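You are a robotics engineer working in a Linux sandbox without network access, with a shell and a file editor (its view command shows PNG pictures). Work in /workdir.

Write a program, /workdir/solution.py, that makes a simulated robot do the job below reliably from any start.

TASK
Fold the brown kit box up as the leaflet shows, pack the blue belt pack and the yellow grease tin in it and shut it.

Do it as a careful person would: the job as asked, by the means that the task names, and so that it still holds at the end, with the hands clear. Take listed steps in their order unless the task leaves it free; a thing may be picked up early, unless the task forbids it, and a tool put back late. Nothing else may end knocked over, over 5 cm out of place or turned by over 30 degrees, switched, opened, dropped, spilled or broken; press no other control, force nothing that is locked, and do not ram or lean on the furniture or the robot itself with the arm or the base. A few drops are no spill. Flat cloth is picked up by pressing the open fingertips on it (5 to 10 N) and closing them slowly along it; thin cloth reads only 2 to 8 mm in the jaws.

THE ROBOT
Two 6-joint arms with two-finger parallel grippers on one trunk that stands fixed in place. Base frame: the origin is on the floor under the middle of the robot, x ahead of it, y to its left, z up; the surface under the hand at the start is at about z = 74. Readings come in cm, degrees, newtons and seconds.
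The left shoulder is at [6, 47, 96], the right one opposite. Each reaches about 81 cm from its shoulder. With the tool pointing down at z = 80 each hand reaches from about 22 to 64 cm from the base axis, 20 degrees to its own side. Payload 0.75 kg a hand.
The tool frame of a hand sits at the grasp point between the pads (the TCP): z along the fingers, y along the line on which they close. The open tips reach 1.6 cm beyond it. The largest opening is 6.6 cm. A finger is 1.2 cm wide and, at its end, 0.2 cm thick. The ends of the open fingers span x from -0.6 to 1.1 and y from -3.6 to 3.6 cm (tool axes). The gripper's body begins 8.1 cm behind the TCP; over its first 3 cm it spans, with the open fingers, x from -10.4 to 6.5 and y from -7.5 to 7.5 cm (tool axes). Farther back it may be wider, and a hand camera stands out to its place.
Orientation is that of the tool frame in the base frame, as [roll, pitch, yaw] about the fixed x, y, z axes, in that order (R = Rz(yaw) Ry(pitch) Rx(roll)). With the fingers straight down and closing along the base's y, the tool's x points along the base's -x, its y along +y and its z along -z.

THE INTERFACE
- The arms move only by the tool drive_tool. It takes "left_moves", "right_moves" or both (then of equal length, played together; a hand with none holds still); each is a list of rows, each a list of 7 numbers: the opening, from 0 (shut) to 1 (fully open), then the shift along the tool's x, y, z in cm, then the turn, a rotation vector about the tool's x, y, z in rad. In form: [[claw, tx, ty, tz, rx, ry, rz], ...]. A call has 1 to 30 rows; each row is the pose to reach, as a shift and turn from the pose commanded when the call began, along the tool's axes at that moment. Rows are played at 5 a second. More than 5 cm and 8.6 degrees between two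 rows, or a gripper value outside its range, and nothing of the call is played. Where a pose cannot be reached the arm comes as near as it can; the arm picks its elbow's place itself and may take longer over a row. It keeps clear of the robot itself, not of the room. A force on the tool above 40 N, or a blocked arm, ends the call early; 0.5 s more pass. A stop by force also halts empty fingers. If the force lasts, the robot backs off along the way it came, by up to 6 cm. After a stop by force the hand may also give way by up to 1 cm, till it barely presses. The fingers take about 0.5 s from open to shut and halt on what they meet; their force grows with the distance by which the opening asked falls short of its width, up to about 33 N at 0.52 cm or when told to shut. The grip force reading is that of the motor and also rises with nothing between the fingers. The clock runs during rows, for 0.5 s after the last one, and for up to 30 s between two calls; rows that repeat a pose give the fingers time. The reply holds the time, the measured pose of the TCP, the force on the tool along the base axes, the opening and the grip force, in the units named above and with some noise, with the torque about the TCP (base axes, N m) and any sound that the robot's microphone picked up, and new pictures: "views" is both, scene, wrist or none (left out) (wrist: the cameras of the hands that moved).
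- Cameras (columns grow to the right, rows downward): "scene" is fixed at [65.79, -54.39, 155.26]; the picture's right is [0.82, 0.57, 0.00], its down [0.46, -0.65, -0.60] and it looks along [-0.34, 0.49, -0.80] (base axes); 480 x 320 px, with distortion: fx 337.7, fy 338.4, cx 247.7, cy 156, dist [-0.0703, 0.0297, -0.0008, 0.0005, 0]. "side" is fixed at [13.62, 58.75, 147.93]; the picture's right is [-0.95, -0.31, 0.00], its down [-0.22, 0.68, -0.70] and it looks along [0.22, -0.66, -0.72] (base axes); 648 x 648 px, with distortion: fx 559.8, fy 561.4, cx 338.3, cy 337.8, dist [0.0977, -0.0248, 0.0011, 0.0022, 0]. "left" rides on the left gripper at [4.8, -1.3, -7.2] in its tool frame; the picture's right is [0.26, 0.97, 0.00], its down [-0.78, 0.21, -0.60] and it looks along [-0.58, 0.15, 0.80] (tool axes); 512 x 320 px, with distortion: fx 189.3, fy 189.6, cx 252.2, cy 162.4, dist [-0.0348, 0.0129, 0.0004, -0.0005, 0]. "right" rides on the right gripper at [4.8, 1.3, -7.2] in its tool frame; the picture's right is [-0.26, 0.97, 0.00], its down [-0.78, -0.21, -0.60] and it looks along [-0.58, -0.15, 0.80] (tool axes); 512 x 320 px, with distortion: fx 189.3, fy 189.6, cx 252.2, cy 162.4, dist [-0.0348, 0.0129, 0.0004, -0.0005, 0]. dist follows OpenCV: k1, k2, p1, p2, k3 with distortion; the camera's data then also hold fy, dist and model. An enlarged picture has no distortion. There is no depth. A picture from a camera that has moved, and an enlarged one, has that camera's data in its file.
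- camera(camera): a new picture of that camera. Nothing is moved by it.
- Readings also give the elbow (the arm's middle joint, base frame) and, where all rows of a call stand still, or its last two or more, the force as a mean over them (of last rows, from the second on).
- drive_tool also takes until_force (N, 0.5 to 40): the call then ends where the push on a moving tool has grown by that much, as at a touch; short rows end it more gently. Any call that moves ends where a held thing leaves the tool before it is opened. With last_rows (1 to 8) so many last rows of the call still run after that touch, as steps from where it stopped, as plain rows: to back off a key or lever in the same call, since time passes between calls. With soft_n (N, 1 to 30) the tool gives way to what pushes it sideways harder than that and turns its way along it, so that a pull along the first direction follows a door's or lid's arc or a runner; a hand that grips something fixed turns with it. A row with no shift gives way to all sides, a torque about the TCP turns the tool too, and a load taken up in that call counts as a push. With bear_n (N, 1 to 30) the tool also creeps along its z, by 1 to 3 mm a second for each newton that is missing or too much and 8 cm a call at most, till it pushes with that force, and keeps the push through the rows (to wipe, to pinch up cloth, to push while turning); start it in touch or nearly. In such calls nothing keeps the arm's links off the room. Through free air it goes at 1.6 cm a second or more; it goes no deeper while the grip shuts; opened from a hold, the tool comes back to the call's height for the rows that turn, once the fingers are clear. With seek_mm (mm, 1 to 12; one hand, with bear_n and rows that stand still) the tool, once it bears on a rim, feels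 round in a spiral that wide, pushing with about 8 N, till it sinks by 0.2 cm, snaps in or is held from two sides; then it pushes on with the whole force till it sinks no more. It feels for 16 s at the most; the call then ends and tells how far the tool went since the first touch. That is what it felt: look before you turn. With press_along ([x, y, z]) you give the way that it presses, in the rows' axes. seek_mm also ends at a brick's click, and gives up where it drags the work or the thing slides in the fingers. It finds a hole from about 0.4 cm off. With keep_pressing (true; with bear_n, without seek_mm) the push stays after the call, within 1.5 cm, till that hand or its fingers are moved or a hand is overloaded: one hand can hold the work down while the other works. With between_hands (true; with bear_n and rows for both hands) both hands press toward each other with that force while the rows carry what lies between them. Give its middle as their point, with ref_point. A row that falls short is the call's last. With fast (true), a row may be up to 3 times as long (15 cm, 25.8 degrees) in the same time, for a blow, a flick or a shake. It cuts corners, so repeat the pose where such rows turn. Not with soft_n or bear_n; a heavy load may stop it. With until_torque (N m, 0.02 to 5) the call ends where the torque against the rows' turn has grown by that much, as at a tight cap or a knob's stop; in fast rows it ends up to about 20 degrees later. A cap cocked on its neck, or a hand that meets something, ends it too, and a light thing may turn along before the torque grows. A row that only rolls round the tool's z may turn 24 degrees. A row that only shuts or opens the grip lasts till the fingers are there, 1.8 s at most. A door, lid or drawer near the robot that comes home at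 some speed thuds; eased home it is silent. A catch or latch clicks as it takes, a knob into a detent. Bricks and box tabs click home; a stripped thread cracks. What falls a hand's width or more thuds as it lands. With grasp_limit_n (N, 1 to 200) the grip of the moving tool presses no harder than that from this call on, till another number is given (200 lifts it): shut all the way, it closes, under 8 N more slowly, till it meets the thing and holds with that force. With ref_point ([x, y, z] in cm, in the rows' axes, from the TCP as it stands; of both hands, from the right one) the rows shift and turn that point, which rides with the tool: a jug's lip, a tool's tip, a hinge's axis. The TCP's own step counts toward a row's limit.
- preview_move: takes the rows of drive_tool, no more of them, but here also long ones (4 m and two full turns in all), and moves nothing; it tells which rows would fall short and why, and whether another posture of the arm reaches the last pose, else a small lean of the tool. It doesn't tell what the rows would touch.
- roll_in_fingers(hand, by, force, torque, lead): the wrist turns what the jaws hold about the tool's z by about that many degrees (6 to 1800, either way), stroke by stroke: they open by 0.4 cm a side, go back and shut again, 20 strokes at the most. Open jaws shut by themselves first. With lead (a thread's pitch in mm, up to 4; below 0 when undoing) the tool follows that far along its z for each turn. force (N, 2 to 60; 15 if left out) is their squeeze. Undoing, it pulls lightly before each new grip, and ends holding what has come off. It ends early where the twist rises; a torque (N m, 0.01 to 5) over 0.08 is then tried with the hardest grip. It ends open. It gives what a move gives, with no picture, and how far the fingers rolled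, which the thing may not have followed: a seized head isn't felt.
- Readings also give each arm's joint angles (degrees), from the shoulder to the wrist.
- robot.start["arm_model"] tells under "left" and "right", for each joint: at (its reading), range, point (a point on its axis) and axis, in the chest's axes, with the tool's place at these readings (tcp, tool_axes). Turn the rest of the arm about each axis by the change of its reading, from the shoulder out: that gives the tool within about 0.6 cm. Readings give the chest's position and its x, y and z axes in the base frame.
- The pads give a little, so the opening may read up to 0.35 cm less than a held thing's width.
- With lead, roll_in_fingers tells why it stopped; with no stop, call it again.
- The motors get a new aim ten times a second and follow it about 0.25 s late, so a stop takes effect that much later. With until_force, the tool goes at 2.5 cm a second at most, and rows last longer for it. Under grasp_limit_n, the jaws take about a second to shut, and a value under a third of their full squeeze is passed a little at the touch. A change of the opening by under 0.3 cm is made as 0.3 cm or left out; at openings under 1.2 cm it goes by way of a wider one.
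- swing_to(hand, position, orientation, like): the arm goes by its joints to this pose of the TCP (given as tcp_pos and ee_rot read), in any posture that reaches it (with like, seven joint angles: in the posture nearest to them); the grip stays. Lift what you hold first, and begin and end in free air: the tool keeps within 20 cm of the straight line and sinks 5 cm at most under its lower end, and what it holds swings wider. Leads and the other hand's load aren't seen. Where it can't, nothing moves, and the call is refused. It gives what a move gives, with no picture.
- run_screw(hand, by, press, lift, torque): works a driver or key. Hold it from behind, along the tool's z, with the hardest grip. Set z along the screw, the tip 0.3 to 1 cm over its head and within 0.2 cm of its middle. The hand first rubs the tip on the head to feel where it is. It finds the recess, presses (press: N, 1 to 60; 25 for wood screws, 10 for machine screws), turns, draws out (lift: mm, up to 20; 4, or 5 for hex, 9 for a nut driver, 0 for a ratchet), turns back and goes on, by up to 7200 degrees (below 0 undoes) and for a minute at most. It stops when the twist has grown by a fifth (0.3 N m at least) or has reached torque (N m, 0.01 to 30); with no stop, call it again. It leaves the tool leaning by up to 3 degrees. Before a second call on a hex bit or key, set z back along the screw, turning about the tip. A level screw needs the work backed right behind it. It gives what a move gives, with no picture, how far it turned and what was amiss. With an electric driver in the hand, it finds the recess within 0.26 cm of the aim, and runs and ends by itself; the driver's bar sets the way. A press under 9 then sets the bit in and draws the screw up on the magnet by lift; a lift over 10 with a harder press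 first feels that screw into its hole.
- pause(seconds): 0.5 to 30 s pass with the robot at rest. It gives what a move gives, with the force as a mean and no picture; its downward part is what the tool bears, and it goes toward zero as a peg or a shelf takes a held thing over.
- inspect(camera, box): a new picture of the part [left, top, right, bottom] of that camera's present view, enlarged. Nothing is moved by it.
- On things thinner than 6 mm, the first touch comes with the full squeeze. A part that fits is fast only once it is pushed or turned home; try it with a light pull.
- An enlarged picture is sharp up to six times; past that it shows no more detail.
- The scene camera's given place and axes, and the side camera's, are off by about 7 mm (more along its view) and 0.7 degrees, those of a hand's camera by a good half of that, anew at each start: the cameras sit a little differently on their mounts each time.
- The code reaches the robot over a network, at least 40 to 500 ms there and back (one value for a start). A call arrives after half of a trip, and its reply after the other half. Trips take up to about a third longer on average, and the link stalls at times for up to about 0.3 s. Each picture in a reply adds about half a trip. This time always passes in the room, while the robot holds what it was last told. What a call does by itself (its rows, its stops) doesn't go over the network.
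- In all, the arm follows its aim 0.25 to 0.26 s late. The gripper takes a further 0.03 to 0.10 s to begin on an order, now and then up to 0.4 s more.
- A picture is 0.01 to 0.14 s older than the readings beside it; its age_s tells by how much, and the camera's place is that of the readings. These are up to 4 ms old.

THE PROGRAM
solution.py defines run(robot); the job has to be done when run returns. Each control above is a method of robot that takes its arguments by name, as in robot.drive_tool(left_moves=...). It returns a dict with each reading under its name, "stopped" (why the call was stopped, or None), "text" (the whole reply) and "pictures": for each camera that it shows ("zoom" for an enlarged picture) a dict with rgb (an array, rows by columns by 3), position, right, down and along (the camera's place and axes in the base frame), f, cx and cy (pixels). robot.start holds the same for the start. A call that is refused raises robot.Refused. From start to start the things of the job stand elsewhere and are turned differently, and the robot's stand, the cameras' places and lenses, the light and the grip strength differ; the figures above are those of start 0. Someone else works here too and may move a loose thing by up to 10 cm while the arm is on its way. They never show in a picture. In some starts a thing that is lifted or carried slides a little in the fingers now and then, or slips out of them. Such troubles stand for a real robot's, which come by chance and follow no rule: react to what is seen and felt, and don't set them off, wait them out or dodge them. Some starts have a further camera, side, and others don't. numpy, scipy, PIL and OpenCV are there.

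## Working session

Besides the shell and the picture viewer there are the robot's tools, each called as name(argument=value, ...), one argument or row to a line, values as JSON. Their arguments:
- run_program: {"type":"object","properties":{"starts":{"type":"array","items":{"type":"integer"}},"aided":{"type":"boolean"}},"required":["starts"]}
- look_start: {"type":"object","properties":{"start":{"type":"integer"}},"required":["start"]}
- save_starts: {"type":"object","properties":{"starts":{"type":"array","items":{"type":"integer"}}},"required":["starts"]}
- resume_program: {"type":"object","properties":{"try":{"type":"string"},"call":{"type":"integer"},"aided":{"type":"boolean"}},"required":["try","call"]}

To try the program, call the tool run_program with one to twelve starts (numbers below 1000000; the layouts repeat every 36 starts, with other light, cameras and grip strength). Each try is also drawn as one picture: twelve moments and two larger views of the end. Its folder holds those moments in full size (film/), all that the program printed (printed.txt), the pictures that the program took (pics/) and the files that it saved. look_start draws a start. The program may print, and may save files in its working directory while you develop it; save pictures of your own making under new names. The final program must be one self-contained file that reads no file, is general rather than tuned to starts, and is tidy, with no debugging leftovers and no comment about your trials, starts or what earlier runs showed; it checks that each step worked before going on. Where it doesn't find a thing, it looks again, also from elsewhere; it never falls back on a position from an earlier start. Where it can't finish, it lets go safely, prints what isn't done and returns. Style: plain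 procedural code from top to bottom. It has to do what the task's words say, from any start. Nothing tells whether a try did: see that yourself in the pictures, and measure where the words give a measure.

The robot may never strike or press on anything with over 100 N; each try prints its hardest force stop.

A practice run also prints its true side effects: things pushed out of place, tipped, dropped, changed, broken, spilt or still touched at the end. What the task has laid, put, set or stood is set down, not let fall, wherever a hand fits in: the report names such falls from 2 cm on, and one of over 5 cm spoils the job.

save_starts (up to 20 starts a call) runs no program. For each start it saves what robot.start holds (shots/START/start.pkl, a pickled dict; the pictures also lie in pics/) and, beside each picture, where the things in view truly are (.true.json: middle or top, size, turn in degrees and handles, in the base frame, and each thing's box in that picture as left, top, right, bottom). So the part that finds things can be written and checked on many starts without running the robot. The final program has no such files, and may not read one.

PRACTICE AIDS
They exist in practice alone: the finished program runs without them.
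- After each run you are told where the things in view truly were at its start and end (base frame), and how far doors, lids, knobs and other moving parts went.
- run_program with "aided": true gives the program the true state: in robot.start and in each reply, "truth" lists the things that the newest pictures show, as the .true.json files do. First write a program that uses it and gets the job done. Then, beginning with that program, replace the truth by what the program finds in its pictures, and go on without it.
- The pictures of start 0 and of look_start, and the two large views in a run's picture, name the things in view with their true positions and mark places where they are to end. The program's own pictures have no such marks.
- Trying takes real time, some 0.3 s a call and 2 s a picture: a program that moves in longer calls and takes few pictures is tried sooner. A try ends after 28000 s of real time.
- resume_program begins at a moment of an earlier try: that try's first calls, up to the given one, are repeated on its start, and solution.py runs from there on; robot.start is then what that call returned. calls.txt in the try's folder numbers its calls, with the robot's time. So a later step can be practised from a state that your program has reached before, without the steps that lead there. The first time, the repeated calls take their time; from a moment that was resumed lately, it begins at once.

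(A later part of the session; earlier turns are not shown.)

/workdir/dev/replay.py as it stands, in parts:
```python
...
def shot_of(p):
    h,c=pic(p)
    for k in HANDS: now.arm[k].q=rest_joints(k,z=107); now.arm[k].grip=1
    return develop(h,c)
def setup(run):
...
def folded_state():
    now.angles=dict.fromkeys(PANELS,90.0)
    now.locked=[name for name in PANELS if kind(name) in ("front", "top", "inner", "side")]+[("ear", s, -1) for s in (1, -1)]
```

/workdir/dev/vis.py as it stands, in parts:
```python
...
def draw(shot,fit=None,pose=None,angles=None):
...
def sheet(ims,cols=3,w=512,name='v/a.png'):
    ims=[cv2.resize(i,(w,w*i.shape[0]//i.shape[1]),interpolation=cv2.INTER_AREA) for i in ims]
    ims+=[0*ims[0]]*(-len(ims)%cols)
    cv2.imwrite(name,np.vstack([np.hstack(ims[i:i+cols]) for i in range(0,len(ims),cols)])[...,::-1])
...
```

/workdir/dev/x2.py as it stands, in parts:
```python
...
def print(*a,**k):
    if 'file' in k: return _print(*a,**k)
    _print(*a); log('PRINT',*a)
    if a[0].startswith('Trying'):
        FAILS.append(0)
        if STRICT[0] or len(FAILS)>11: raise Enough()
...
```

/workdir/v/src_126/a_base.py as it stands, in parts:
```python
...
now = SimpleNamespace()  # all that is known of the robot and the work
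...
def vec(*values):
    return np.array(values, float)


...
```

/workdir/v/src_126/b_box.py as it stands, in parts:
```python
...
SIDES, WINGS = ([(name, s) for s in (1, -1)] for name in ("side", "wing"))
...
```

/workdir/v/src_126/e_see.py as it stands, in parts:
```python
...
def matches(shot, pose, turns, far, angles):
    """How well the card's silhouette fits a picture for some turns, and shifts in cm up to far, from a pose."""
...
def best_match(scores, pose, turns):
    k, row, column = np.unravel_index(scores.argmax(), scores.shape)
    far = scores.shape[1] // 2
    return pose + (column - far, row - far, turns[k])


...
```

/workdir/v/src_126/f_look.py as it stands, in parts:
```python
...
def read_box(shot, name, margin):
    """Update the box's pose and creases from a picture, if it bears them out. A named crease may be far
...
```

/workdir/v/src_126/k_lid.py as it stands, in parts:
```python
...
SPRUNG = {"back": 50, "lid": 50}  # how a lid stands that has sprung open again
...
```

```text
truly, parts that move: brown kit box back wall turns from 90 (shut) to 0 (open) degrees: -0 at the start, -0.7 to 90.5 on the way, 87.8 at the end; brown kit box left side turns from 90 (shut) to 0 (open) degrees: -0 at the start, -0 to 161.5 on the way, 89.8 at the end; brown kit box front wall turns from 90 (shut) to 0 (open) degrees: -0 at the start, -0 to 90.5 on the way, 89.5 at the end; brown kit box left back ear turns from 90 (shut) to 0 (open) degrees: 0 at the start, -78.8 to 172 on the way, 89.5 at the end; brown kit box right side turns from 90 (shut) to 0 (open) degrees: -0 at the start, -0 to 160.4 on the way, 89.8 at the end; brown kit box wall top turns from 90 (shut) to 0 (open) degrees: -0 at the start, -0 to 94.9 on the way, 94.3 at the end; brown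 kit box right back ear turns from 90 (shut) to 0 (open) degrees: 0 at the start, -75.8 to 172 on the way, 89.5 at the end; brown kit box left front ear turns from 90 (shut) to 0 (open) degrees: -0 at the start, -78.8 to 172 on the way, 89.6 at the end
Trying again, since a hand was stopped in row 30 (left hand): the force on the tool passed its limit at 40 N (the readings are from after the stop); the commanded pose is now the measured one
The box is folded, packed and shut.

start 72000: the program ran to its end; ended at 1644 s after 615 calls; force stops 0; side effects: none; picture: runs/127_start72000/film.png
truly, at the start (base frame, cm): brown kit box middle [44.4, 8.2, 74.1], turned 176.0 degrees; blue belt pack middle [38.4, -34.8, 75.0], turned -54.0 degrees; brown kit box inside top [44.4, 8.1, 74.3], turned 176.0 degrees; yellow grease tin middle [24.2, -13.8, 75.0], turned -62.0 degrees; brown kit box lid flap middle [42.3, -21.2, 74.1], turned to 0.0 degrees (shut 90.0, open 0.0); brown kit box right side middle [32.6, 9.1, 74.1], turned to -0.0 degrees (shut 90.0, open 0.0); brown kit box right back ear middle [31.9, -1.2, 74.1], turned to 0.0 degrees (shut 90.0, open 0.0); brown kit box back wall middle [43.7, -2.1, 74.1], turned to -0.0 degrees (shut 90.0, open 0.0); brown kit box lid middle [43.0, -11.9, 74.1], turned to 0.0 degrees (shut 90.0, open 0.0); brown kit box right front ear middle [33.4, 19.3, 74.1], turned to -0.0 degrees (shut 90.0, open 0.0); brown kit box right lid wing middle [32.3, -11.4, 74.1], turned to 0.0 degrees (shut 90.0, open 0.0); brown kit box front wall middle [45.1, 18.5, 74.1], turned to -0.0 degrees (shut 90.0, open 0.0); brown kit box left lid wing middle [53.7, -12.9, 74.1], turned to 0.0 degrees (shut 90.0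, open 0.0); brown kit box wall top middle [45.4, 21.5, 74.1], turned to -0.0 degrees (shut 90.0, open 0.0); brown kit box left side middle [56.2, 7.4, 74.1], turned to -0.0 degrees (shut 90.0, open 0.0); brown kit box left back ear middle [55.5, -2.8, 74.1], turned to 0.0 degrees (shut 90.0, open 0.0)
truly, at the end (base frame, cm): brown kit box middle [38.6, -4.5, 74.1], turned -15.0 degrees; blue belt pack middle [42.5, -4.6, 75.3], turned -104.0 degrees; brown kit box inside top [38.6, -4.4, 74.3], turned -15.0 degrees; yellow grease tin middle [35.7, -2.9, 75.3], turned -112.0 degrees; brown kit box lid flap middle [43.9, 14.7, 89.7], turned to 52.5 degrees (shut 90.0, open 0.0); brown kit box left lid wing middle [34.2, 12.5, 83.1], turned to 88.6 degrees (shut 90.0, open 0.0); brown kit box lid middle [43.0, 11.6, 81.7], turned to 39.3 degrees (shut 90.0, open 0.0); brown kit box wall top middle [36.6, -11.6, 79.4], turned to 92.5 degrees (shut 90.0, open 0.0); brown kit box front wall middle [36.5, -11.9, 76.8], turned to 89.5 degrees (shut 90.0, open 0.0); brown kit box inner wall middle [36.7, -11.2, 76.8], turned to 86.7 degrees (shut 90.0, open 0.0); brown kit box left front ear middle [30.6, -9.9, 76.8], turned to 89.6 degrees (shut 90.0, open 0.0); brown kit box right front ear middle [42.6, -13.3, 76.8], turned to 89.6 degrees (shut 90.0, open 0.0); brown kit box right lid wing middle [51.4, 7.7, 83.0], turned to 77.4 degrees (shut 90.0, open 0.0); brown kit box left back ear middle [34.5, 4.2, 76.8], turned to 89.6 degrees (shut 90.0, open 0.0); brown kit box back wall middle [41.3, 5.3, 74.9], turned to 17.1 degrees (shut 90.0, open 0.0); brown kit box left side middle [29.8, -2.1, 76.8], turned to 90.0 degrees (shut 90.0, open 0.0)
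truly, parts that move: brown kit box lid flap turns from 90 (shut) to 0 (open) degrees: 0 at the start, 0 to 132 on the way, 52.5 at the end; brown kit box right side turns from 90 (shut) to 0 (open) degrees: -0 at the start, -0 to 161.5 on the way, 89.6 at the end; brown kit box right back ear turns from 90 (shut) to 0 (open) degrees: 0 at the start, -78.9 to 172 on the way, 89.3 at the end; brown kit box back wall turns from 90 (shut) to 0 (open) degrees: -0 at the start, -1.2 to 91.1 on the way, 17.1 at the end; brown kit box lid turns from 90 (shut) to 0 (open) degrees: 0 at the start, -0.4 to 88.1 on the way, 39.3 at the end; brown kit box right front ear turns from 90 (shut) to 0 (open) degrees: -0 at the start, -78.8 to 172 on the way, 89.6 at the end; brown kit box right lid wing turns from 90 (shut) to 0 (open) degrees: 0 at the start, 0 to 166.5 on the way, 77.4 at the end; brown kit box front wall turns from 90 (shut) to 0 (open) degrees: -0 at the start, -0.1 to 90.5 on the way, 89.5 at the end
Stopped, since the work on the lid keeps going wrong. Not done: shutting the lid.
```

```bash
cd /workdir; python3 - <<'E'
import glob,os
from PIL import Image, ImageDraw
R='runs/127_start72000/'
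cams=[l.split() for l in open(R+'calls.txt') if 'camera' in l]
pics=sorted(p for p in glob.glob(R+'pics/*.png') if not os.path.basename(p).startswith('000'))
print(len(cams),len(pics))
sel=list(zip(cams,pics))[-30:]
W=Image.new('RGB',(5*384,240*((len(sel)+4)//5)))
for i,(c,p) in enumerate(sel):
    im=Image.open(p).convert('RGB').resize((384,240)).point(lambda v:min(255,int(255*(v/255)**0.75))); ImageDraw.Draw(im).text((4,4),c[0]+' '+c[1]+' '+os.path.basename(p),fill=(255,255,0))
    W.paste(im,((i%5)*384,(i//5)*240))
W.save('v/a.png')
E
ls runs/127_start72000/film
```

```text
88 88
00_0s.png
01_44s.png
02_90s.png
03_175s.png
04_279s.png
05_409s.png
06_512s.png
07_706s.png
08_983s.png
09_1216s.png
10_1425s.png
11_1644s.png
```

View /workdir/v/a.png

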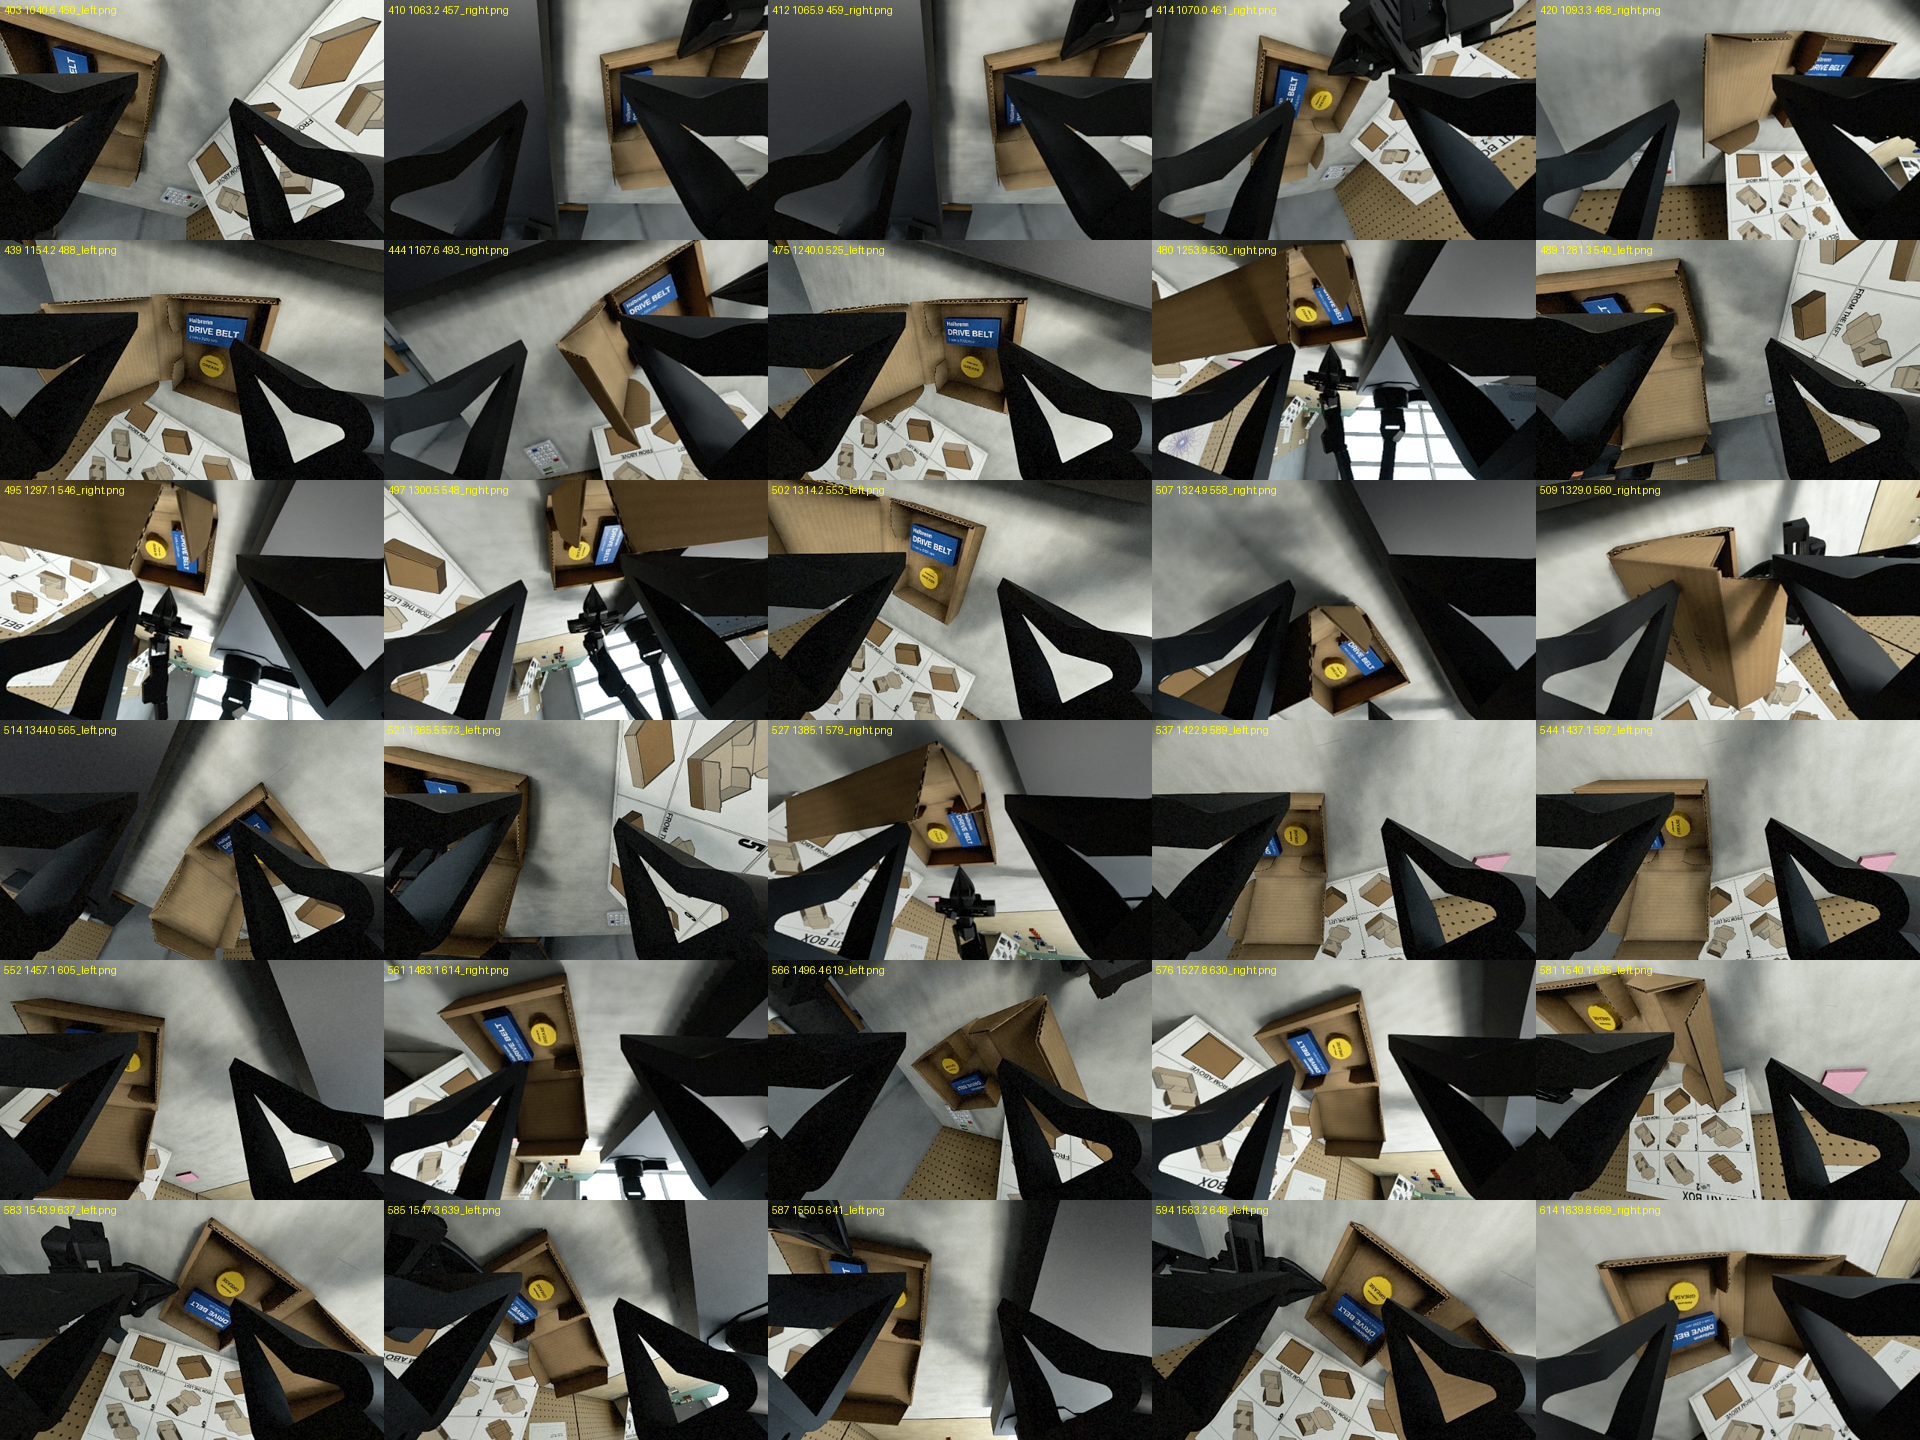

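View /workdir/runs/127_start72000/film.png

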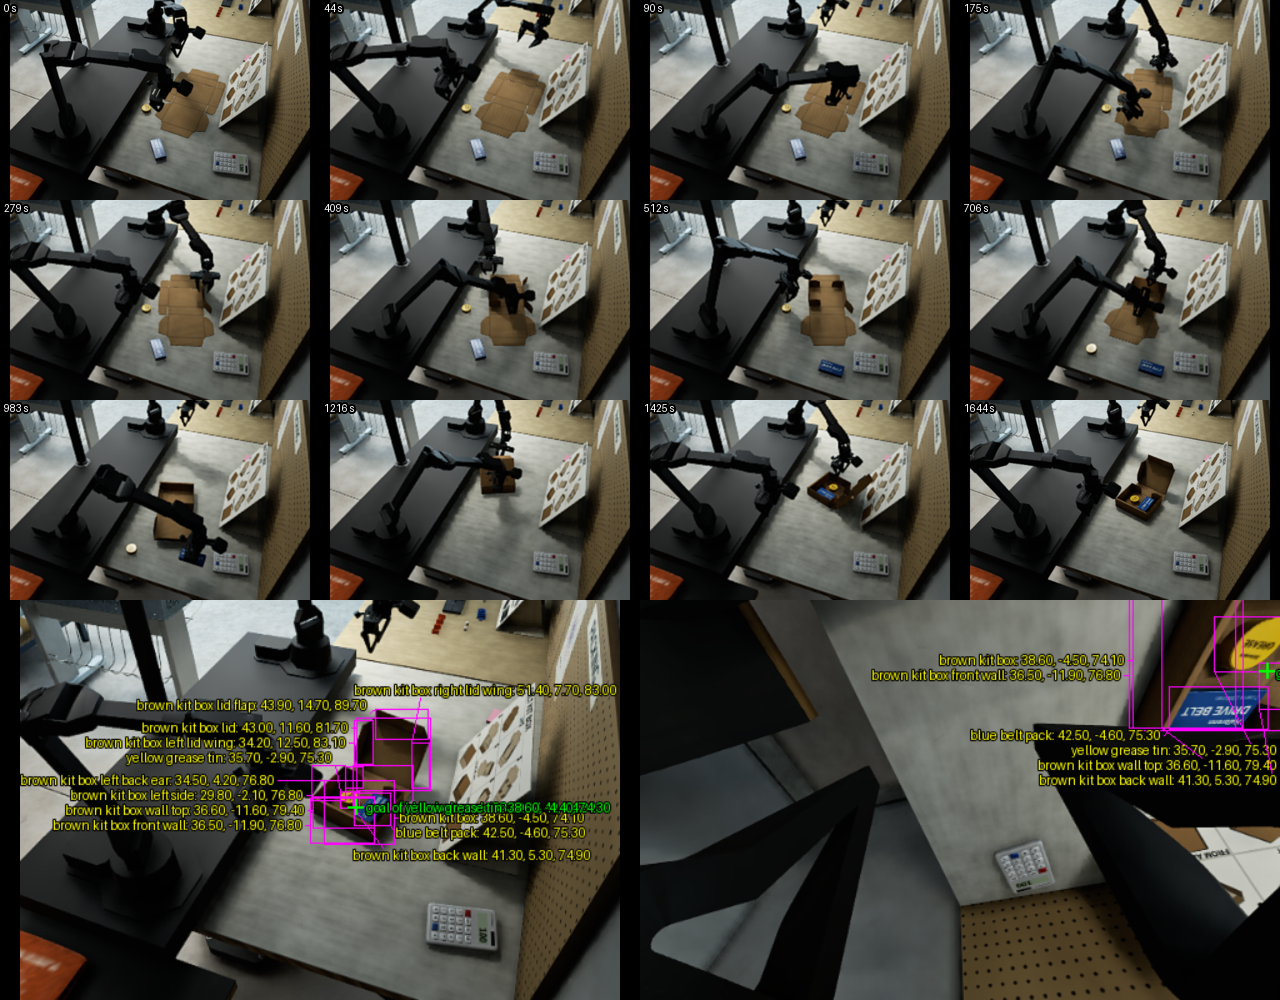

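save_starts(
  starts=[72000],
)

```text
shots/72000: start.pkl, pics/000_scene.true.json, pics/000_right.true.json, pics/000_left.true.json, pics/000_side.true.json
```

```bash
cd /workdir; cat > dev/r4.py <<'E'
exec(open('dev/replay.py').read())
run='127_start72000'; P=setup(run)
cams=[l.split() for l in open(f'runs/{run}/calls.txt') if 'camera' in l]
print([(c[0],c[1],os.path.basename(p)[:-4]) for c,p in zip(cams,P)][-42:-30])
g=lambda n:shot_of([p for p in P if os.path.basename(p).startswith(str(n))][0])
folded_state(); now.angles.update(floor=0,back=0,lid=0,flap=70)
s=g(461); middle,turns=vec(38,5,0),np.radians(np.arange(0,360,5))
now.box=best_match(matches(s,middle,turns,26,now.angles),middle,turns); read_box(s,None,5)
ims=[]
def show(n,name):
    s=g(n); ok=read_box(s,name,-np.inf)
    print(n,name,ok,now.box[:2],round(np.degrees(now.box[2])),{k:round(v) for k,v in now.angles.items() if k not in now.locked and k!='floor'},flush=True)
    ims.append(draw(s))
for n,name in ((450,None),(457,None),(459,WINGS[0]),(461,WINGS[1])): show(n,name)
now.angles['back']=20; show(468,'back')
now.angles.update(SPRUNG); show(488,'lid'); show(493,None)
now.angles.update(SPRUNG); show(525,'lid'); show(530,None); show(540,None); show(546,None); show(553,None)
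print(WINGS)
sheet(ims,3,640)
E
time python3 dev/r4.py
```

```text
[('317', '833.2', '360_left'), ('322', '844.7', '365_right'), ('335', '867.6', '378_right'), ('344', '899.7', '388_left'), ('349', '911.1', '393_right'), ('362', '939.5', '407_right'), ('371', '965.1', '416_left'), ('375', '973.7', '420_right'), ('385', '997.2', '431_right'), ('387', '1001.3', '433_left'), ('391', '1010.0', '437_right'), ('401', '1036.1', '448_right')]
450 None True [36.18 -0.44] 195 {'back': 0, 'lid': 0, 'flap': 69, ('ear', 1, 1): 90, ('wing', 1): 90, ('ear', -1, 1): 90, ('wing', -1): 100}
457 None True [36.2  -0.23] 196 {'back': 0, 'lid': 0, 'flap': 69, ('ear', 1, 1): 90, ('wing', 1): 100, ('ear', -1, 1): 90, ('wing', -1): 100}
459 ('wing', 1) True [36.21 -0.28] 196 {'back': 0, 'lid': 0, 'flap': 69, ('ear', 1, 1): 90, ('wing', 1): 100, ('ear', -1, 1): 90, ('wing', -1): 100}
461 ('wing', -1) True [36.16 -0.33] 195 {'back': 0, 'lid': 0, 'flap': 69, ('ear', 1, 1): 90, ('wing', 1): 100, ('ear', -1, 1): 90, ('wing', -1): 89}
468 back True [36.01 -0.1 ] 196 {'back': 23, 'lid': -1, 'flap': 61, ('ear', 1, 1): 90, ('wing', 1): 100, ('ear', -1, 1): 90, ('wing', -1): 89}
488 lid True [33.21  7.87] 197 {'back': 44, 'lid': 16, 'flap': 0, ('ear', 1, 1): 90, ('wing', 1): 100, ('ear', -1, 1): 89, ('wing', -1): 89}
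493 None True [33.09  8.39] 196 {'back': 49, 'lid': 22, 'flap': 0, ('ear', 1, 1): 90, ('wing', 1): 100, ('ear', -1, 1): 89, ('wing', -1): 88}
525 lid True [31.51 14.61] 200 {'back': 49, 'lid': 14, 'flap': 0, ('ear', 1, 1): 89, ('wing', 1): 100, ('ear', -1, 1): 94, ('wing', -1): 79}
530 None False [31.51 14.61] 200 {'back': 49, 'lid': 14, 'flap': 0, ('ear', 1, 1): 89, ('wing', 1): 100, ('ear', -1, 1): 94, ('wing', -1): 79}
540 None True [33.19 10.7 ] 182 {'back': 49, 'lid': 14, 'flap': 0, ('ear', 1, 1): 89, ('wing', 1): 100, ('ear', -1, 1): 94, ('wing', -1): 84}
546 None False [33.19 10.7 ] 182 {'back': 49, 'lid': 14, 'flap': 0, ('ear', 1, 1): 89, ('wing', 1): 100, ('ear', -1, 1): 94, ('wing', -1): 84}
553 None True [33.12 10.48] 182 {'back': 48, 'lid': -42, 'flap': 0, ('ear', 1, 1): 89, ('wing', 1): 100, ('ear', -1, 1): 94, ('wing', -1): 84}
[('wing', 1), ('wing', -1)]
real	0m14.603s
user	0m20.521s
sys	0m0.719s
```

View /workdir/v/a.png

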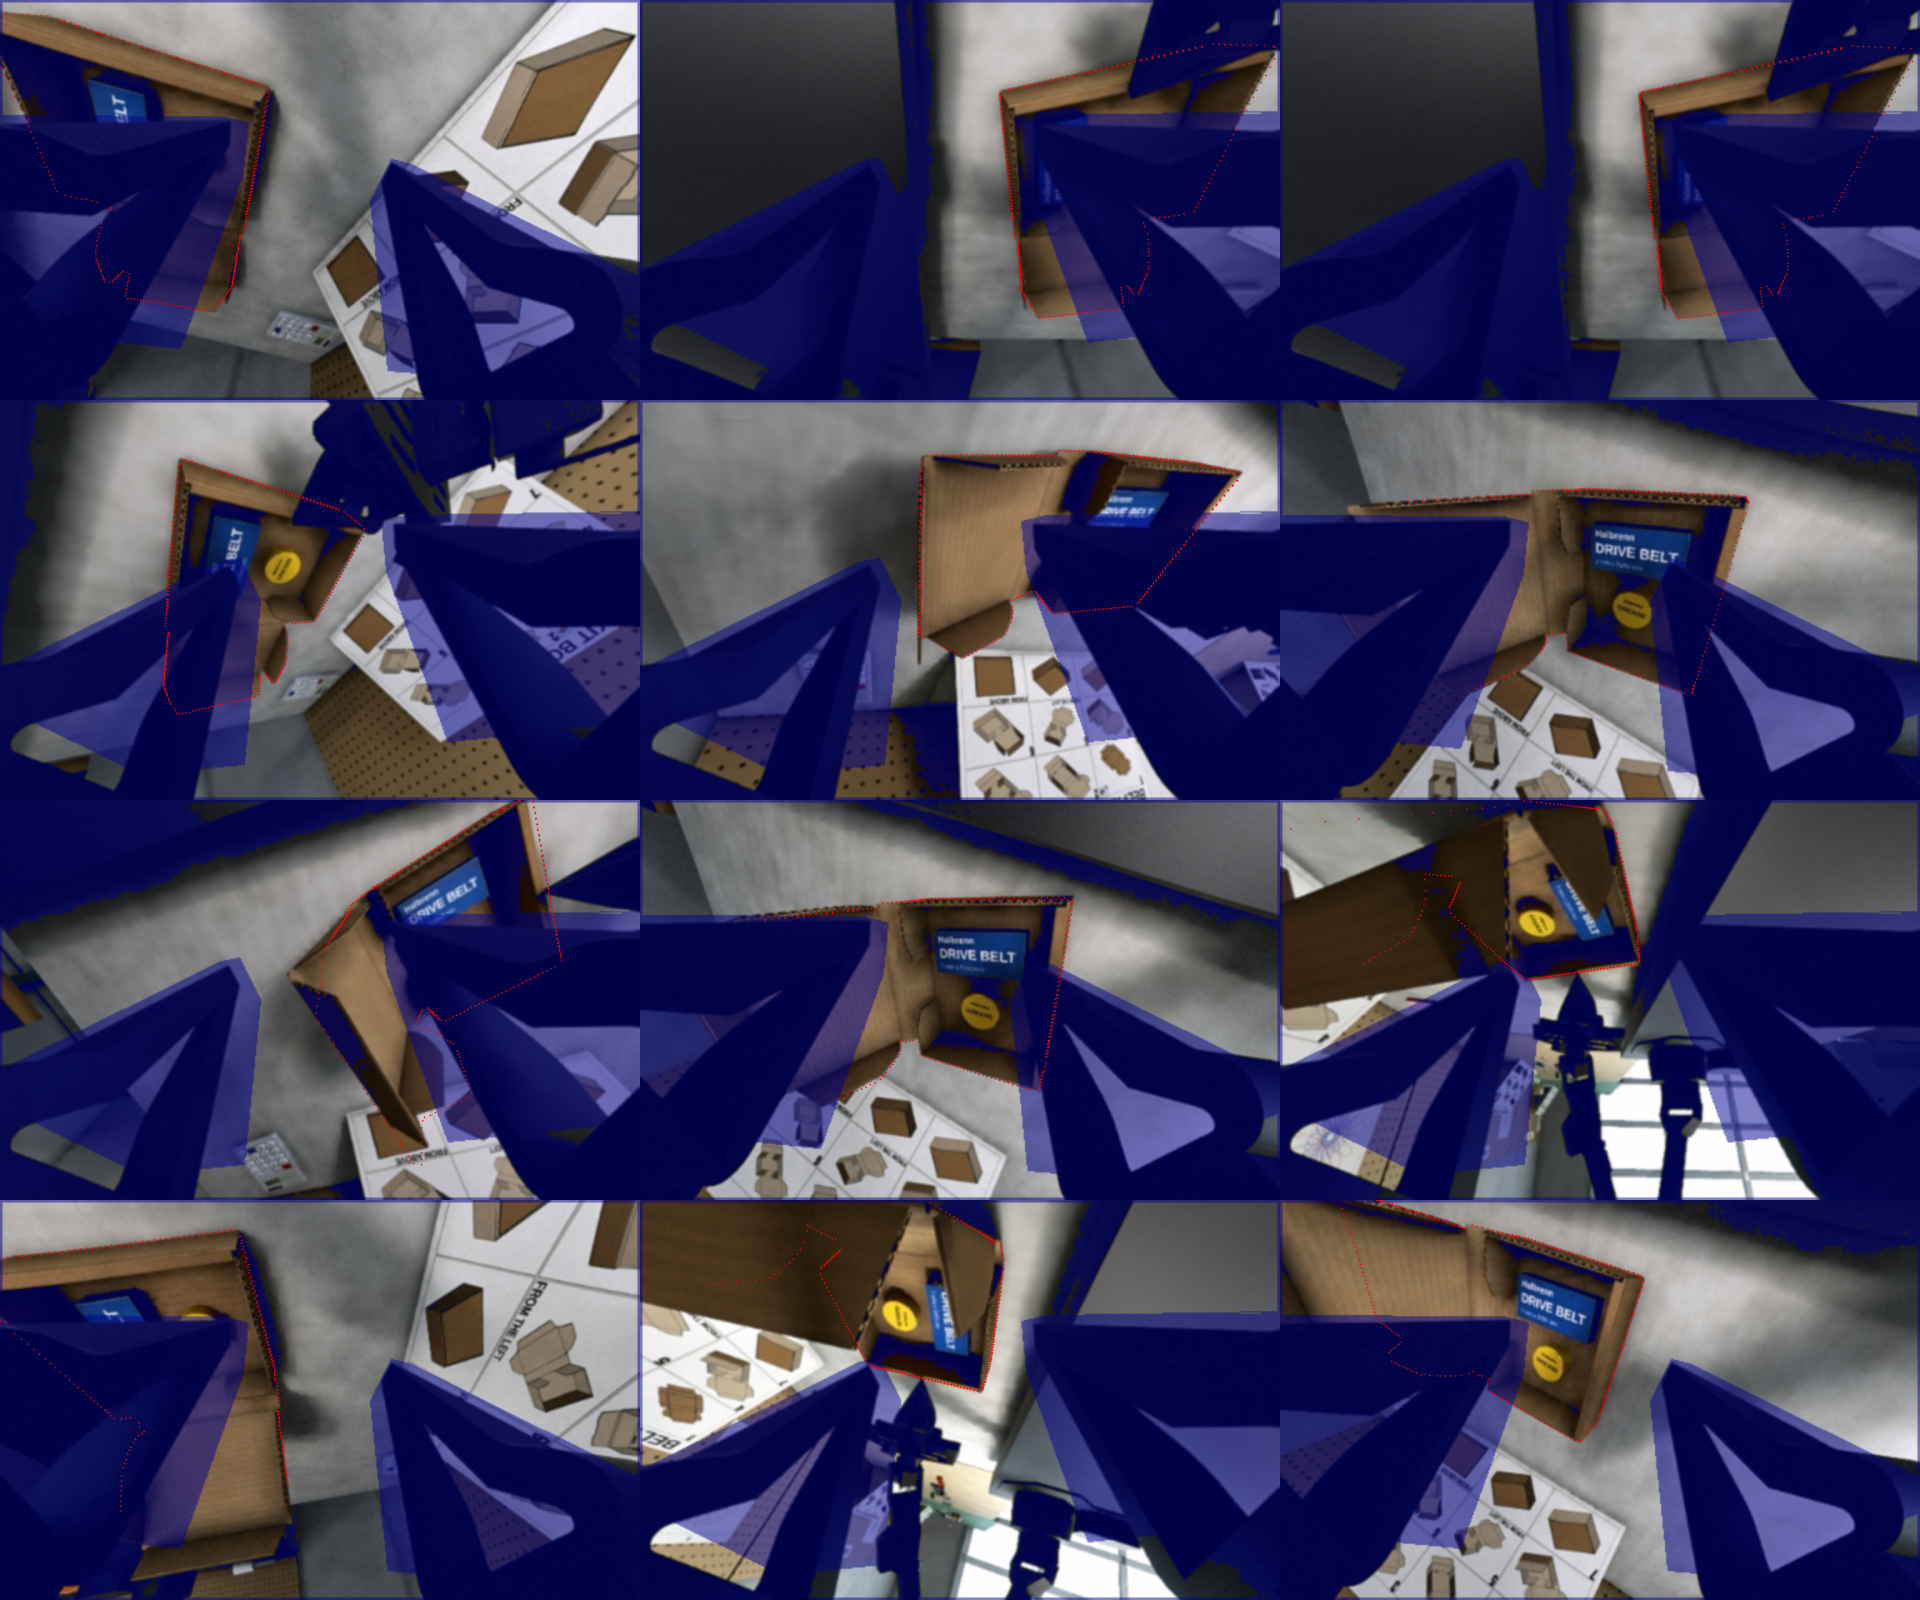

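```bash
cd /workdir; cat mk.sh dev/x2.py; sed -n '400,480p' runs/127_start72000/calls.txt | tr '\n' ';' | sed 's/ s drive_tool//g'
```

```text
#!/bin/bash
cd /workdir; cat src/[a-y]_*.py dev/devlib.py "$@" > solution.py; python3 -m py_compile solution.py

import traceback
sh=lambda n:n if isinstance(n,str) or n is None else n[0][0]+''.join('+-'[k<0] for k in n[1:])
def things_true(): upd(); return [(TR[n]['centre'],TR[n]['yaw'],TR[n].get('tilt')) for n in ('blue belt pack','yellow grease tin') if n in TR]
def both():
    upd(); o=[]
    for n,k in SH.items():
        t,m=TR.get(n,{}).get('now',0),now.angles[KEY[n]]
        if (abs(t-LASTA.get(k,(0,0))[0])>2.5 or abs(m-LASTA.get(k,(0,0))[1])>4): o.append('%s=%.0f/%.0f'%(k,t,m)); LASTA[k]=(t,m)
    return ' '.join(o)
LASTA={}
def boxerr():
    b=tbox()
    if not b: return ''
    e=deg(now.box)-vec(*b[0],b[1]); e[2]=(e[2]+180)%360-180
    return '(%.0f,%.0f,%.0f) e(%.1f,%.1f,%.1f)'%(*deg(now.box),*e)
STRICT=[False]; FAILS=[]
class Enough(Exception): pass
def _act(r,plan):
    n=plan.job.name; ok=n not in still_open(['front'] if n=='top' else [n])
    log('DONE' if ok else 'FAILED',sh(n),both(),boxerr())
    if not ok:
        snap(); FAILS.append(n)
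        if STRICT[0] or len(FAILS)>11: raise Enough()
for _n in ('raise_panel','turn_ear','lift_front','lock_front','shut_lid','pack'): hook(_n,after=_act)
WORK={k:(a,globals()[b.__name__],c) for k,(a,b,c) in WORK.items()}
def _hold(plan):
    s=plan.stops[0]; log('PLAN',sh(plan.job.name),plan.hand[0],'%.1f'%plan.cost,v1(s.tip[:2]),v1(s.R[:2,2]),s.side,'hold',v1(plan.helps[0][0].tip[:2]),v1(plan.helps[0][0].R[:2,2]))
hook('take_hold',before=_hold,after=lambda r,p: r or log('HOLD FAILED'))
v1=lambda v:'('+','.join(('%.1f'%x).replace('.0','').replace('-0,','0,') for x in v)+')'
LF=[None,None]
hook('fit_outline',after=lambda r,*a: LF.__setitem__(0,r))
hook('guess_shape',after=lambda r,sht,n,e: LF.__setitem__(1,[*r[0].values(),r[1]]))
def _rb(r,shot,names,m):
    if not r: log('  read_box failed',shot.n,shot.hand,sh(names),'share %.2f'%LF[0].share,LF[0].count,names and np.array(LF[1]))
hook('read_box',after=_rb)
hook('slide_box',before=lambda g: log('SLIDE to',v1(deg(g))))
hook('drag',after=lambda r,g: r and log('  drag',boxerr())); hook('tow',after=lambda r,g: r and log('  tow',boxerr()))
hook('prise_once',after=lambda r,*a: log('  prise %.0f'%r))
hook('hoist_lid',after=lambda r,*a: log('  lift',angs(),'|',mine()))
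hook('carry',after=lambda r,p: log('CARRY',p.job.name,p.hand[0],'%.1f'%p.cost,r,deg(p.job.thing.pose),things_true()))
hook('look_at_thing',after=lambda r,t,h: log('  seen',h[0],things_true()[t.name[0]=='g'] if len(things_true())>1 else '',t.name,deg(t.pose),deg(pose_in_box(t.pose))))
hook('survey',after=lambda r: log('leaflet',now.leaflet.foot,'edge',now.table.inward[:,0],now.table.corner,[deg(t.pose) for t in now.things]))
_print=print
def print(*a,**k):
    if 'file' in k: return _print(*a,**k)
    _print(*a); log('PRINT',*a)
    if a[0].startswith('Trying'):
        FAILS.append(0)
        if STRICT[0] or len(FAILS)>11: raise Enough()
_run=run
def run(robot):
    try: _run(robot)
    except Enough: pass
    except Exception: log(traceback.format_exc()); raise
    finally: log('END',angs(),things_true()); dump()
import copy,base64
def _ck(*a):
    st={k:v for k,v in vars(now).items() if k not in ('robot','reading','failed')}
    pickle.dump(st,open('ck_%d_%.0f.pkl'%(CALLS[0],now.reading['time']),'wb'))
CALLS=[0]
hook('look_at_box',after=_ck); hook('survey',after=_ck); hook('look_at_thing',after=_ck)
def snap(tag=''):
    for c in ('scene','side'):
        cam=now.robot.start['pictures'].get(c) if 'pictures' in now.robot.start else None
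        cam=cam or SNAPCAM.get(c)
        if not cam: continue
        eye,axes=given_pose(cam); u=project(cam,(world(0,SNAPY[0],5)-eye)@axes); r=cam['f']*19/length(world(0,0,0)-eye)
        H,W=(320,480) if c=='scene' else (648,648)
        b=[int(max(0,u[0]-r)),int(max(0,u[1]-r)),int(min(W,u[0]+r)),int(min(H,u[1]+r))]
        cv2.imwrite('snap_%04.0f%s_%s.png'%(now.reading['time'],tag,c),now.robot.inspect(camera=c,box=b)['pictures']['zoom']['rgb'][...,::-1])
SNAPCAM={}; SNAPY=[4]
_play=play
def play(*a,**k):
    try: return _play(*a,**k)
    except Trouble: snap(); raise
VERBOSE=set(); INOP=[None]
_follow=follow
def some(keys): return ' '.join(w for w in angs().split() if w.split('=')[0] in keys.split())
def heard(): return re.findall('heard:.*',now.reading['text'])
def follow(hand,stops,pace=0.8,**o):
    if INOP[0] is None: return _follow(hand,stops,pace,**o)
    for i,s in enumerate(stops):
        _follow(hand,[s],pace,**{**o,'rest':o.get('rest',1) if i==len(stops)-1 else 0})
        log('    ',hand[0],s.tip,'off',tip_at(hand,s.side)-s.tip,'w %.1f'%jaws(hand),some(INOP[0]),*heard())
def verbose(fn,keys,cond=lambda p:True):
    def b(p,*a):
        if cond(p): upd(now.robot.camera(camera='scene')); INOP[0]=keys
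    hook(fn,before=b,after=lambda *a: INOP.__setitem__(0,None))
    global WORK; WORK={k:(a,globals()[b.__name__],c) for k,(a,b,c) in WORK.items()}
def restore(robot,blob,n):
    CALLS[0]=n
    for c in ('scene','side'):
        try: SNAPCAM[c]=robot.camera(camera=c)['pictures'][c]; CALLS[0]+=1
        except robot.Refused: pass
    vars(now).update(pickle.loads(base64.b64decode(blob))); now.robot=Spy(robot); now.reading=robot.start; now.failed=[]; now.shut=False
    if not hasattr(now,'table'): now.table=SimpleNamespace(inward=now.edge.axes[:,:2],corner=vec(now.edge.distance,-50 if now.edge.axes[0,0]>.9 else -68))
    for a in now.arm.values(): a.load=0
    now.packed=[p if np.ndim(p) else grid((2*p,5*p),(-4,0,4),(2.3,)) for p in now.packed]
class Spy:
    def __init__(s,r): s.r=r; s.Refused=r.Refused; s.start=r.start
    def __getattr__(s,n):
        def f(*a,**k):
            r=getattr(s.r,n)(*a,**k); CALLS[0]+=1
            if n not in('camera','inspect'):
                with open('texts.txt','a') as o: _print('%.1f'%r['time'],n,{h:len(k.get(h+'_moves',[])) for h in HANDS},' | '.join(l for l in r['text'].split('\n') if not re.match(r'(time|left_|right_|chest|truth|left joints|right joints)',l)),(upd(r),angs0())[1],'W=%.1f/%.1f'%tuple(r[h+'_gripper_width'] for h in HANDS),*[(r[h+'_joint angles'],r[h+'_force']) for h in HANDS],file=o)
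            return r
        return f
_run2=run
def run(robot): _run2(Spy(robot))

def angs0(): return ' '.join(f"{s}={TR[n]['now']:.0f}" for n,s in SH.items() if n in TR and abs(TR[n]['now'])>0.9)
400 1036.0;401 1036.1 s camera;402 1040.5;403 1040.6 s camera;404 1047.7;405 1048.7;406 1055.1;407 1056.5;408 1058.1;409 1063.1;410 1063.2 s camera;411 1065.8;412 1065.9 s camera;413 1069.9;414 1070.0 s camera;415 1074.0;416 1077.6;417 1084.2;418 1090.0;419 1093.2;420 1093.3 s camera;421 1096.3;422 1102.9;423 1106.9;424 1110.1;425 1116.7;426 1120.0;427 1121.8;428 1122.8;429 1123.8;430 1125.6;431 1127.4;432 1129.2;433 1132.2;434 1135.4;435 1141.6;436 1146.1;437 1148.4;438 1154.1;439 1154.2 s camera;440 1160.9;441 1162.3;442 1164.0;443 1167.5;444 1167.6 s camera;445 1171.3;446 1177.9;447 1181.1;448 1184.3;449 1190.9;450 1193.5;451 1195.3;452 1196.3;453 1197.3;454 1198.3;455 1200.1;456 1201.1;457 1202.1;458 1203.1;459 1204.9;460 1205.9;461 1206.9;462 1208.0;463 1209.8;464 1210.8;465 1211.8;466 1212.8;467 1215.8;468 1219.0;469 1220.0;470 1221.0;471 1227.4;472 1231.8;473 1234.5;474 1240.0;475 1240.0 s camera;476 1245.4;477 1246.8;478 1248.4;479 1253.8;480 1253.9 s camera;
```

```bash
cd /workdir; cat dev/hooks.py 2>/dev/null | head -120; ls dev src
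```

```text
dev:
ck.py
collect1.py
devlib.py
e1.py
e10.py
e11.py
e116.py
e117.py
e118.py
e119.py
e12.py
e13.py
e14.py
e15.py
e16.py
e17.py
e18.py
e19.py
e2.py
e20.py
e21.py
e22.py
e23.py
e24.py
e25.py
e26.py
e27.py
e3.py
e4.py
e5.py
e6.py
e7.py
e8.py
e9.py
ed.py
geo.py
kin.py
lib0.py
lib1.py
lid1.py
lid2.py
lid3.py
lidlib.py
lk.py
lk2.py
lk3.py
maps.py
mont.py
off.py
ortho.py
p126.py
pl.py
r1.py
r2.py
r3.py
r4.py
replay.py
rt.py
rt2.py
sheet.py
sim.py
strict.py
summ.py
t1.py
t10.py
t11.py
t12.py
t13.py
t14.py
t15.py
t16.py
t17.py
t18.py
t19.py
t2.py
t20.py
t21.py
t22.py
t23.py
t24.py
t25.py
t26.py
t3.py
t4.py
t5.py
t6.py
t7.py
t8.py
t9.py
t_ref.py
unused.py
util.py
vis.py
x1.py
x2.py
y1.py
y100.py
y2.py
y3.py
y4.py
y5.py
y6.py
y7.py
y8.py
y9.py
y90.py
y91.py
y92.py
y93.py
y94.py
y95.py
y96.py
y97.py
y98.py
y99.py

src:
a_base.py
b_box.py
c_move.py
d_room.py
e_see.py
f_look.py
g_plan.py
h_shift.py
i_fold.py
j_pack.py
k_lid.py
l_run.py
```

```bash
cd /workdir; cut -c1-220 dev/y100.py; cut -c1-200 dev/devlib.py; cut -c1-200 dev/ck.py; sed -n 50,175p src/c_move.py
```

```text
exec_=None
_fo=follow
def follow(hand,stops,pace=0.8,**o):
    if G[0] and hand!=G[0] and len(stops)==4:
        snap('a')
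        for s in stops:
            for k in (0.5,1):
                a=tip_at(hand); _fo(hand,[stop(a+(s.tip-a)*k,s.R,0)],pace,rest=0)
            if s is stops[1]: snap('b')
        raise Enough()
    return _fo(hand,stops,pace,**o)
SNAPY[0]=-4

import pickle, time, os
np.set_printoptions(precision=2, suppress=True, linewidth=220)
def log(*a):
    with open('log.txt','a') as f: print('%5.0f'%now.reading.get('time',0),*a,file=f)
TR={}
KEY={'left side':('side',-1),'right side':('side',1),'left front ear':('ear',-1,-1),'right front ear':('ear',1,-1),'left back ear':('ear',-1,1),'right back ear':('ear',1,1),'front wall':'front','wall 
SH={'left side':'LS','right side':'RS','left front ear':'LF','right front ear':'RF','left back ear':'LB','right back ear':'RB','front wall':'FW','wall top':'WT','inner wall':'IW','back wall':'BW','lid
def upd(r=None):
    r=r or now.reading
    for t in r.get('truth') or []: TR[t['name'].replace('brown kit box ','')]=t
def angs():
    upd(); return ' '.join(f"{s}={TR[n]['now']:.0f}" for n,s in SH.items() if n in TR and abs(TR[n]['now'])>0.9)
def mine():
    return ' '.join(f"{s}={now.angles[KEY[n]]:.0f}" for n,s in SH.items() if abs(now.angles[KEY[n]])>0.9)
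def deg(p): return vec(p[0],p[1],np.degrees(p[2]))
def tbox():
    upd(); b=TR.get('brown kit box'); return b and (b['centre'][:2],b['yaw'],b['tilt'])
def hook(name,before=None,after=None):
    f=globals()[name]
    def g(*a,**k):
        if before: before(*a,**k)
        r=f(*a,**k)
        if after: after(r,*a,**k)
        return r
    g.__name__=name; globals()[name]=g
SHOTS=[]
def _develop(r,hand,cam): SHOTS.append((hand,cam,{h:now.arm[h].q.copy() for h in HANDS},{h:now.arm[h].grip for h in HANDS},now.box.copy(),dict(now.angles),{h:(now.arm[h].offset,now.arm[h].camera.error
hook('develop',after=_develop)
def _cal(r,fits): pass
hook('calibrate',after=_cal)
def dump():
    pickle.dump((SHOTS,TR),open('data.pkl','wb'))
import glob,pickle,re
def load(run,t,g):
    for f in sorted(glob.glob('/workdir/src/[a-y]_*.py')): exec(compile(open(f).read(),f,'exec'),g)
    f=min(glob.glob(f'/workdir/runs/{run}/ck_*.pkl'),key=lambda f:abs(int(re.findall(r'(\d+)\.pkl',f)[0])-t))
    vars(g['now']).update(pickle.load(open(f,'rb'))); g['now'].failed=[]; g['now'].packed=[p if g['np'].ndim(p) else g['grid']((2*p,5*p),(-4,0,4),(2.3,)) for p in g['now'].packed]; [setattr(a,'load',0
    arm.push = np.zeros(3)


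def step(q, grip, push=(0, 0, 0)):
    """One row of a path: joint angles, the opening (0 to 1) and a force to exert."""
    return SimpleNamespace(q=q, grip=grip, push=vec(*push))


def line(hand, poses, pace=1.0, start=None):
    """Rows along straight lines through poses: (TCP, axes, opening), or with a force as a fourth."""
    last = start or now.arm[hand]
    grip, push = last.grip, last.push
    p, R = forward(hand, last.q)
    path = []
    for p1, R1, grip1, *force in poses:
        push1 = force[0] if force else np.zeros(3)
        swing = rotvec_of(R.T @ R1)
        n = int(max(length(p1 - p) / pace, np.degrees(length(swing)) / min(6, 5 * pace),
                    length(push1 - push) / 4, abs(grip1 - grip) / 0.3) - 1e-3) + 1
        ks = np.arange(1, n + 1) / n
        qs = inverse(hand, p + ks[:, None] * (p1 - p), np.array([R @ turn(k * swing) for k in ks]))
        if np.isnan(qs).any():
            raise Trouble("the %s hand can't reach" % hand)
        path += [step(q, grip + k * (grip1 - grip), push + k * (push1 - push)) for q, k in zip(qs, ks)]
        p, R, grip, push = p1, R1, grip1, push1
    return path


def glide(hand, q0, q1, grip):
    """Rows along a straight line in the joints."""
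    p, R = forward(hand, np.linspace(q0, q1, 9))
    far = length(np.diff(p, axis=0)).max() * 8
    wide = length(rotvec_of(np.swapaxes(R[:-1], 1, 2) @ R[1:])).max() * 8
    n = int(max(far / 3.5, np.degrees(wide) / 7)) + 1
    return [step(q, grip) for q in np.linspace(q0, q1, n + 1)[1:]]


def aims(hand, path):
    """The poses to command so that the soft, sticking joints follow a path, and each joint's way of moving."""
    arm = now.arm[hand]
    q = np.array([row.q for row in path])
    load = joint_torques(hand, q, np.array([row.push for row in path])) / STIFFNESS
    drifts = [arm.drift]
    for change in np.diff(np.vstack([arm.q, q]), axis=0):
        drifts.append(np.clip(drifts[-1] + change / np.radians(0.1), -1, 1))
    drifts = np.array(drifts[1:])
    return list(zip(*forward(hand, q - arm.offset - SAG * weight_torques(hand, q) + STICK * drifts + load), drifts))


def play(paths, rest=1, carrying=False, squeeze=200):
    """Play paths of one or both hands together; `rest` more rows let them settle."""
    count = max(len(path) for path in paths.values()) + rest
    paths = {hand: path + path[-1:] * (count - len(path)) for hand, path in paths.items()}
    wanted = {hand: aims(hand, path) for hand, path in paths.items()}
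    rows = []
    before = {hand: now.arm[hand].commanded for hand in paths}
    for i in range(count):
        shifts = {h: (wanted[h][i][0] - before[h][0], rotvec_of(before[h][1].T @ wanted[h][i][1])) for h in paths}
        n = int(max(max(length(d) / 4.8, np.degrees(length(w)) / 8.3) for d, w in shifts.values())) + 1
        for k in np.arange(1, n + 1) / n:
            rows.append((i, {h: (before[h][0] + k * d, before[h][1] @ turn(k * w)) for h, (d, w) in shifts.items()}))
        before = rows[-1][1]
    for first in range(0, len(rows), 30):
        part = rows[first:first + 30]
        moves = {}
        for hand, path in paths.items():
            p0, R0 = now.arm[hand].commanded
            moves[hand + "_moves"] = [[float(np.clip(path[i].grip, 0, 1)), *(R0.T @ (poses[hand][0] - p0)).tolist(),
                                       *rotvec_of(R0.T @ poses[hand][1]).tolist()] for i, poses in part]
        now.reading = now.robot.drive_tool(**moves, grasp_limit_n=squeeze, views="none")
        now.clicks += sum(said.count("click") for said in re.findall("heard:.*", now.reading["text"]))
        why = now.reading["stopped"] or "".join(re.findall("out of reach.*", now.reading["text"])[:1])
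        if why:
            remaining = {hand: [step(arm.q, arm.grip, arm.push)] for hand, arm in now.arm.items()}
            for hand in HANDS:
                take_over(hand)
            if carrying or "left the tool" not in why:  # card that slides between the fingers counts as held
                raise Trouble("a hand was " + why)
            i = part[min(int(re.search(r"\d+", why).group()), len(part)) - 1][0]
            remaining.update({hand: path[i:i + 1] * 3 + path[i:] for hand, path in paths.items()})
            return play(remaining, 0, carrying, squeeze)
        i, poses = part[-1]
        for hand, path in paths.items():
            arm = now.arm[hand]
            arm.commanded, arm.drift = poses[hand], wanted[hand][i][2]
            arm.q, arm.grip, arm.push = path[i].q, path[i].grip, path[i].push
```

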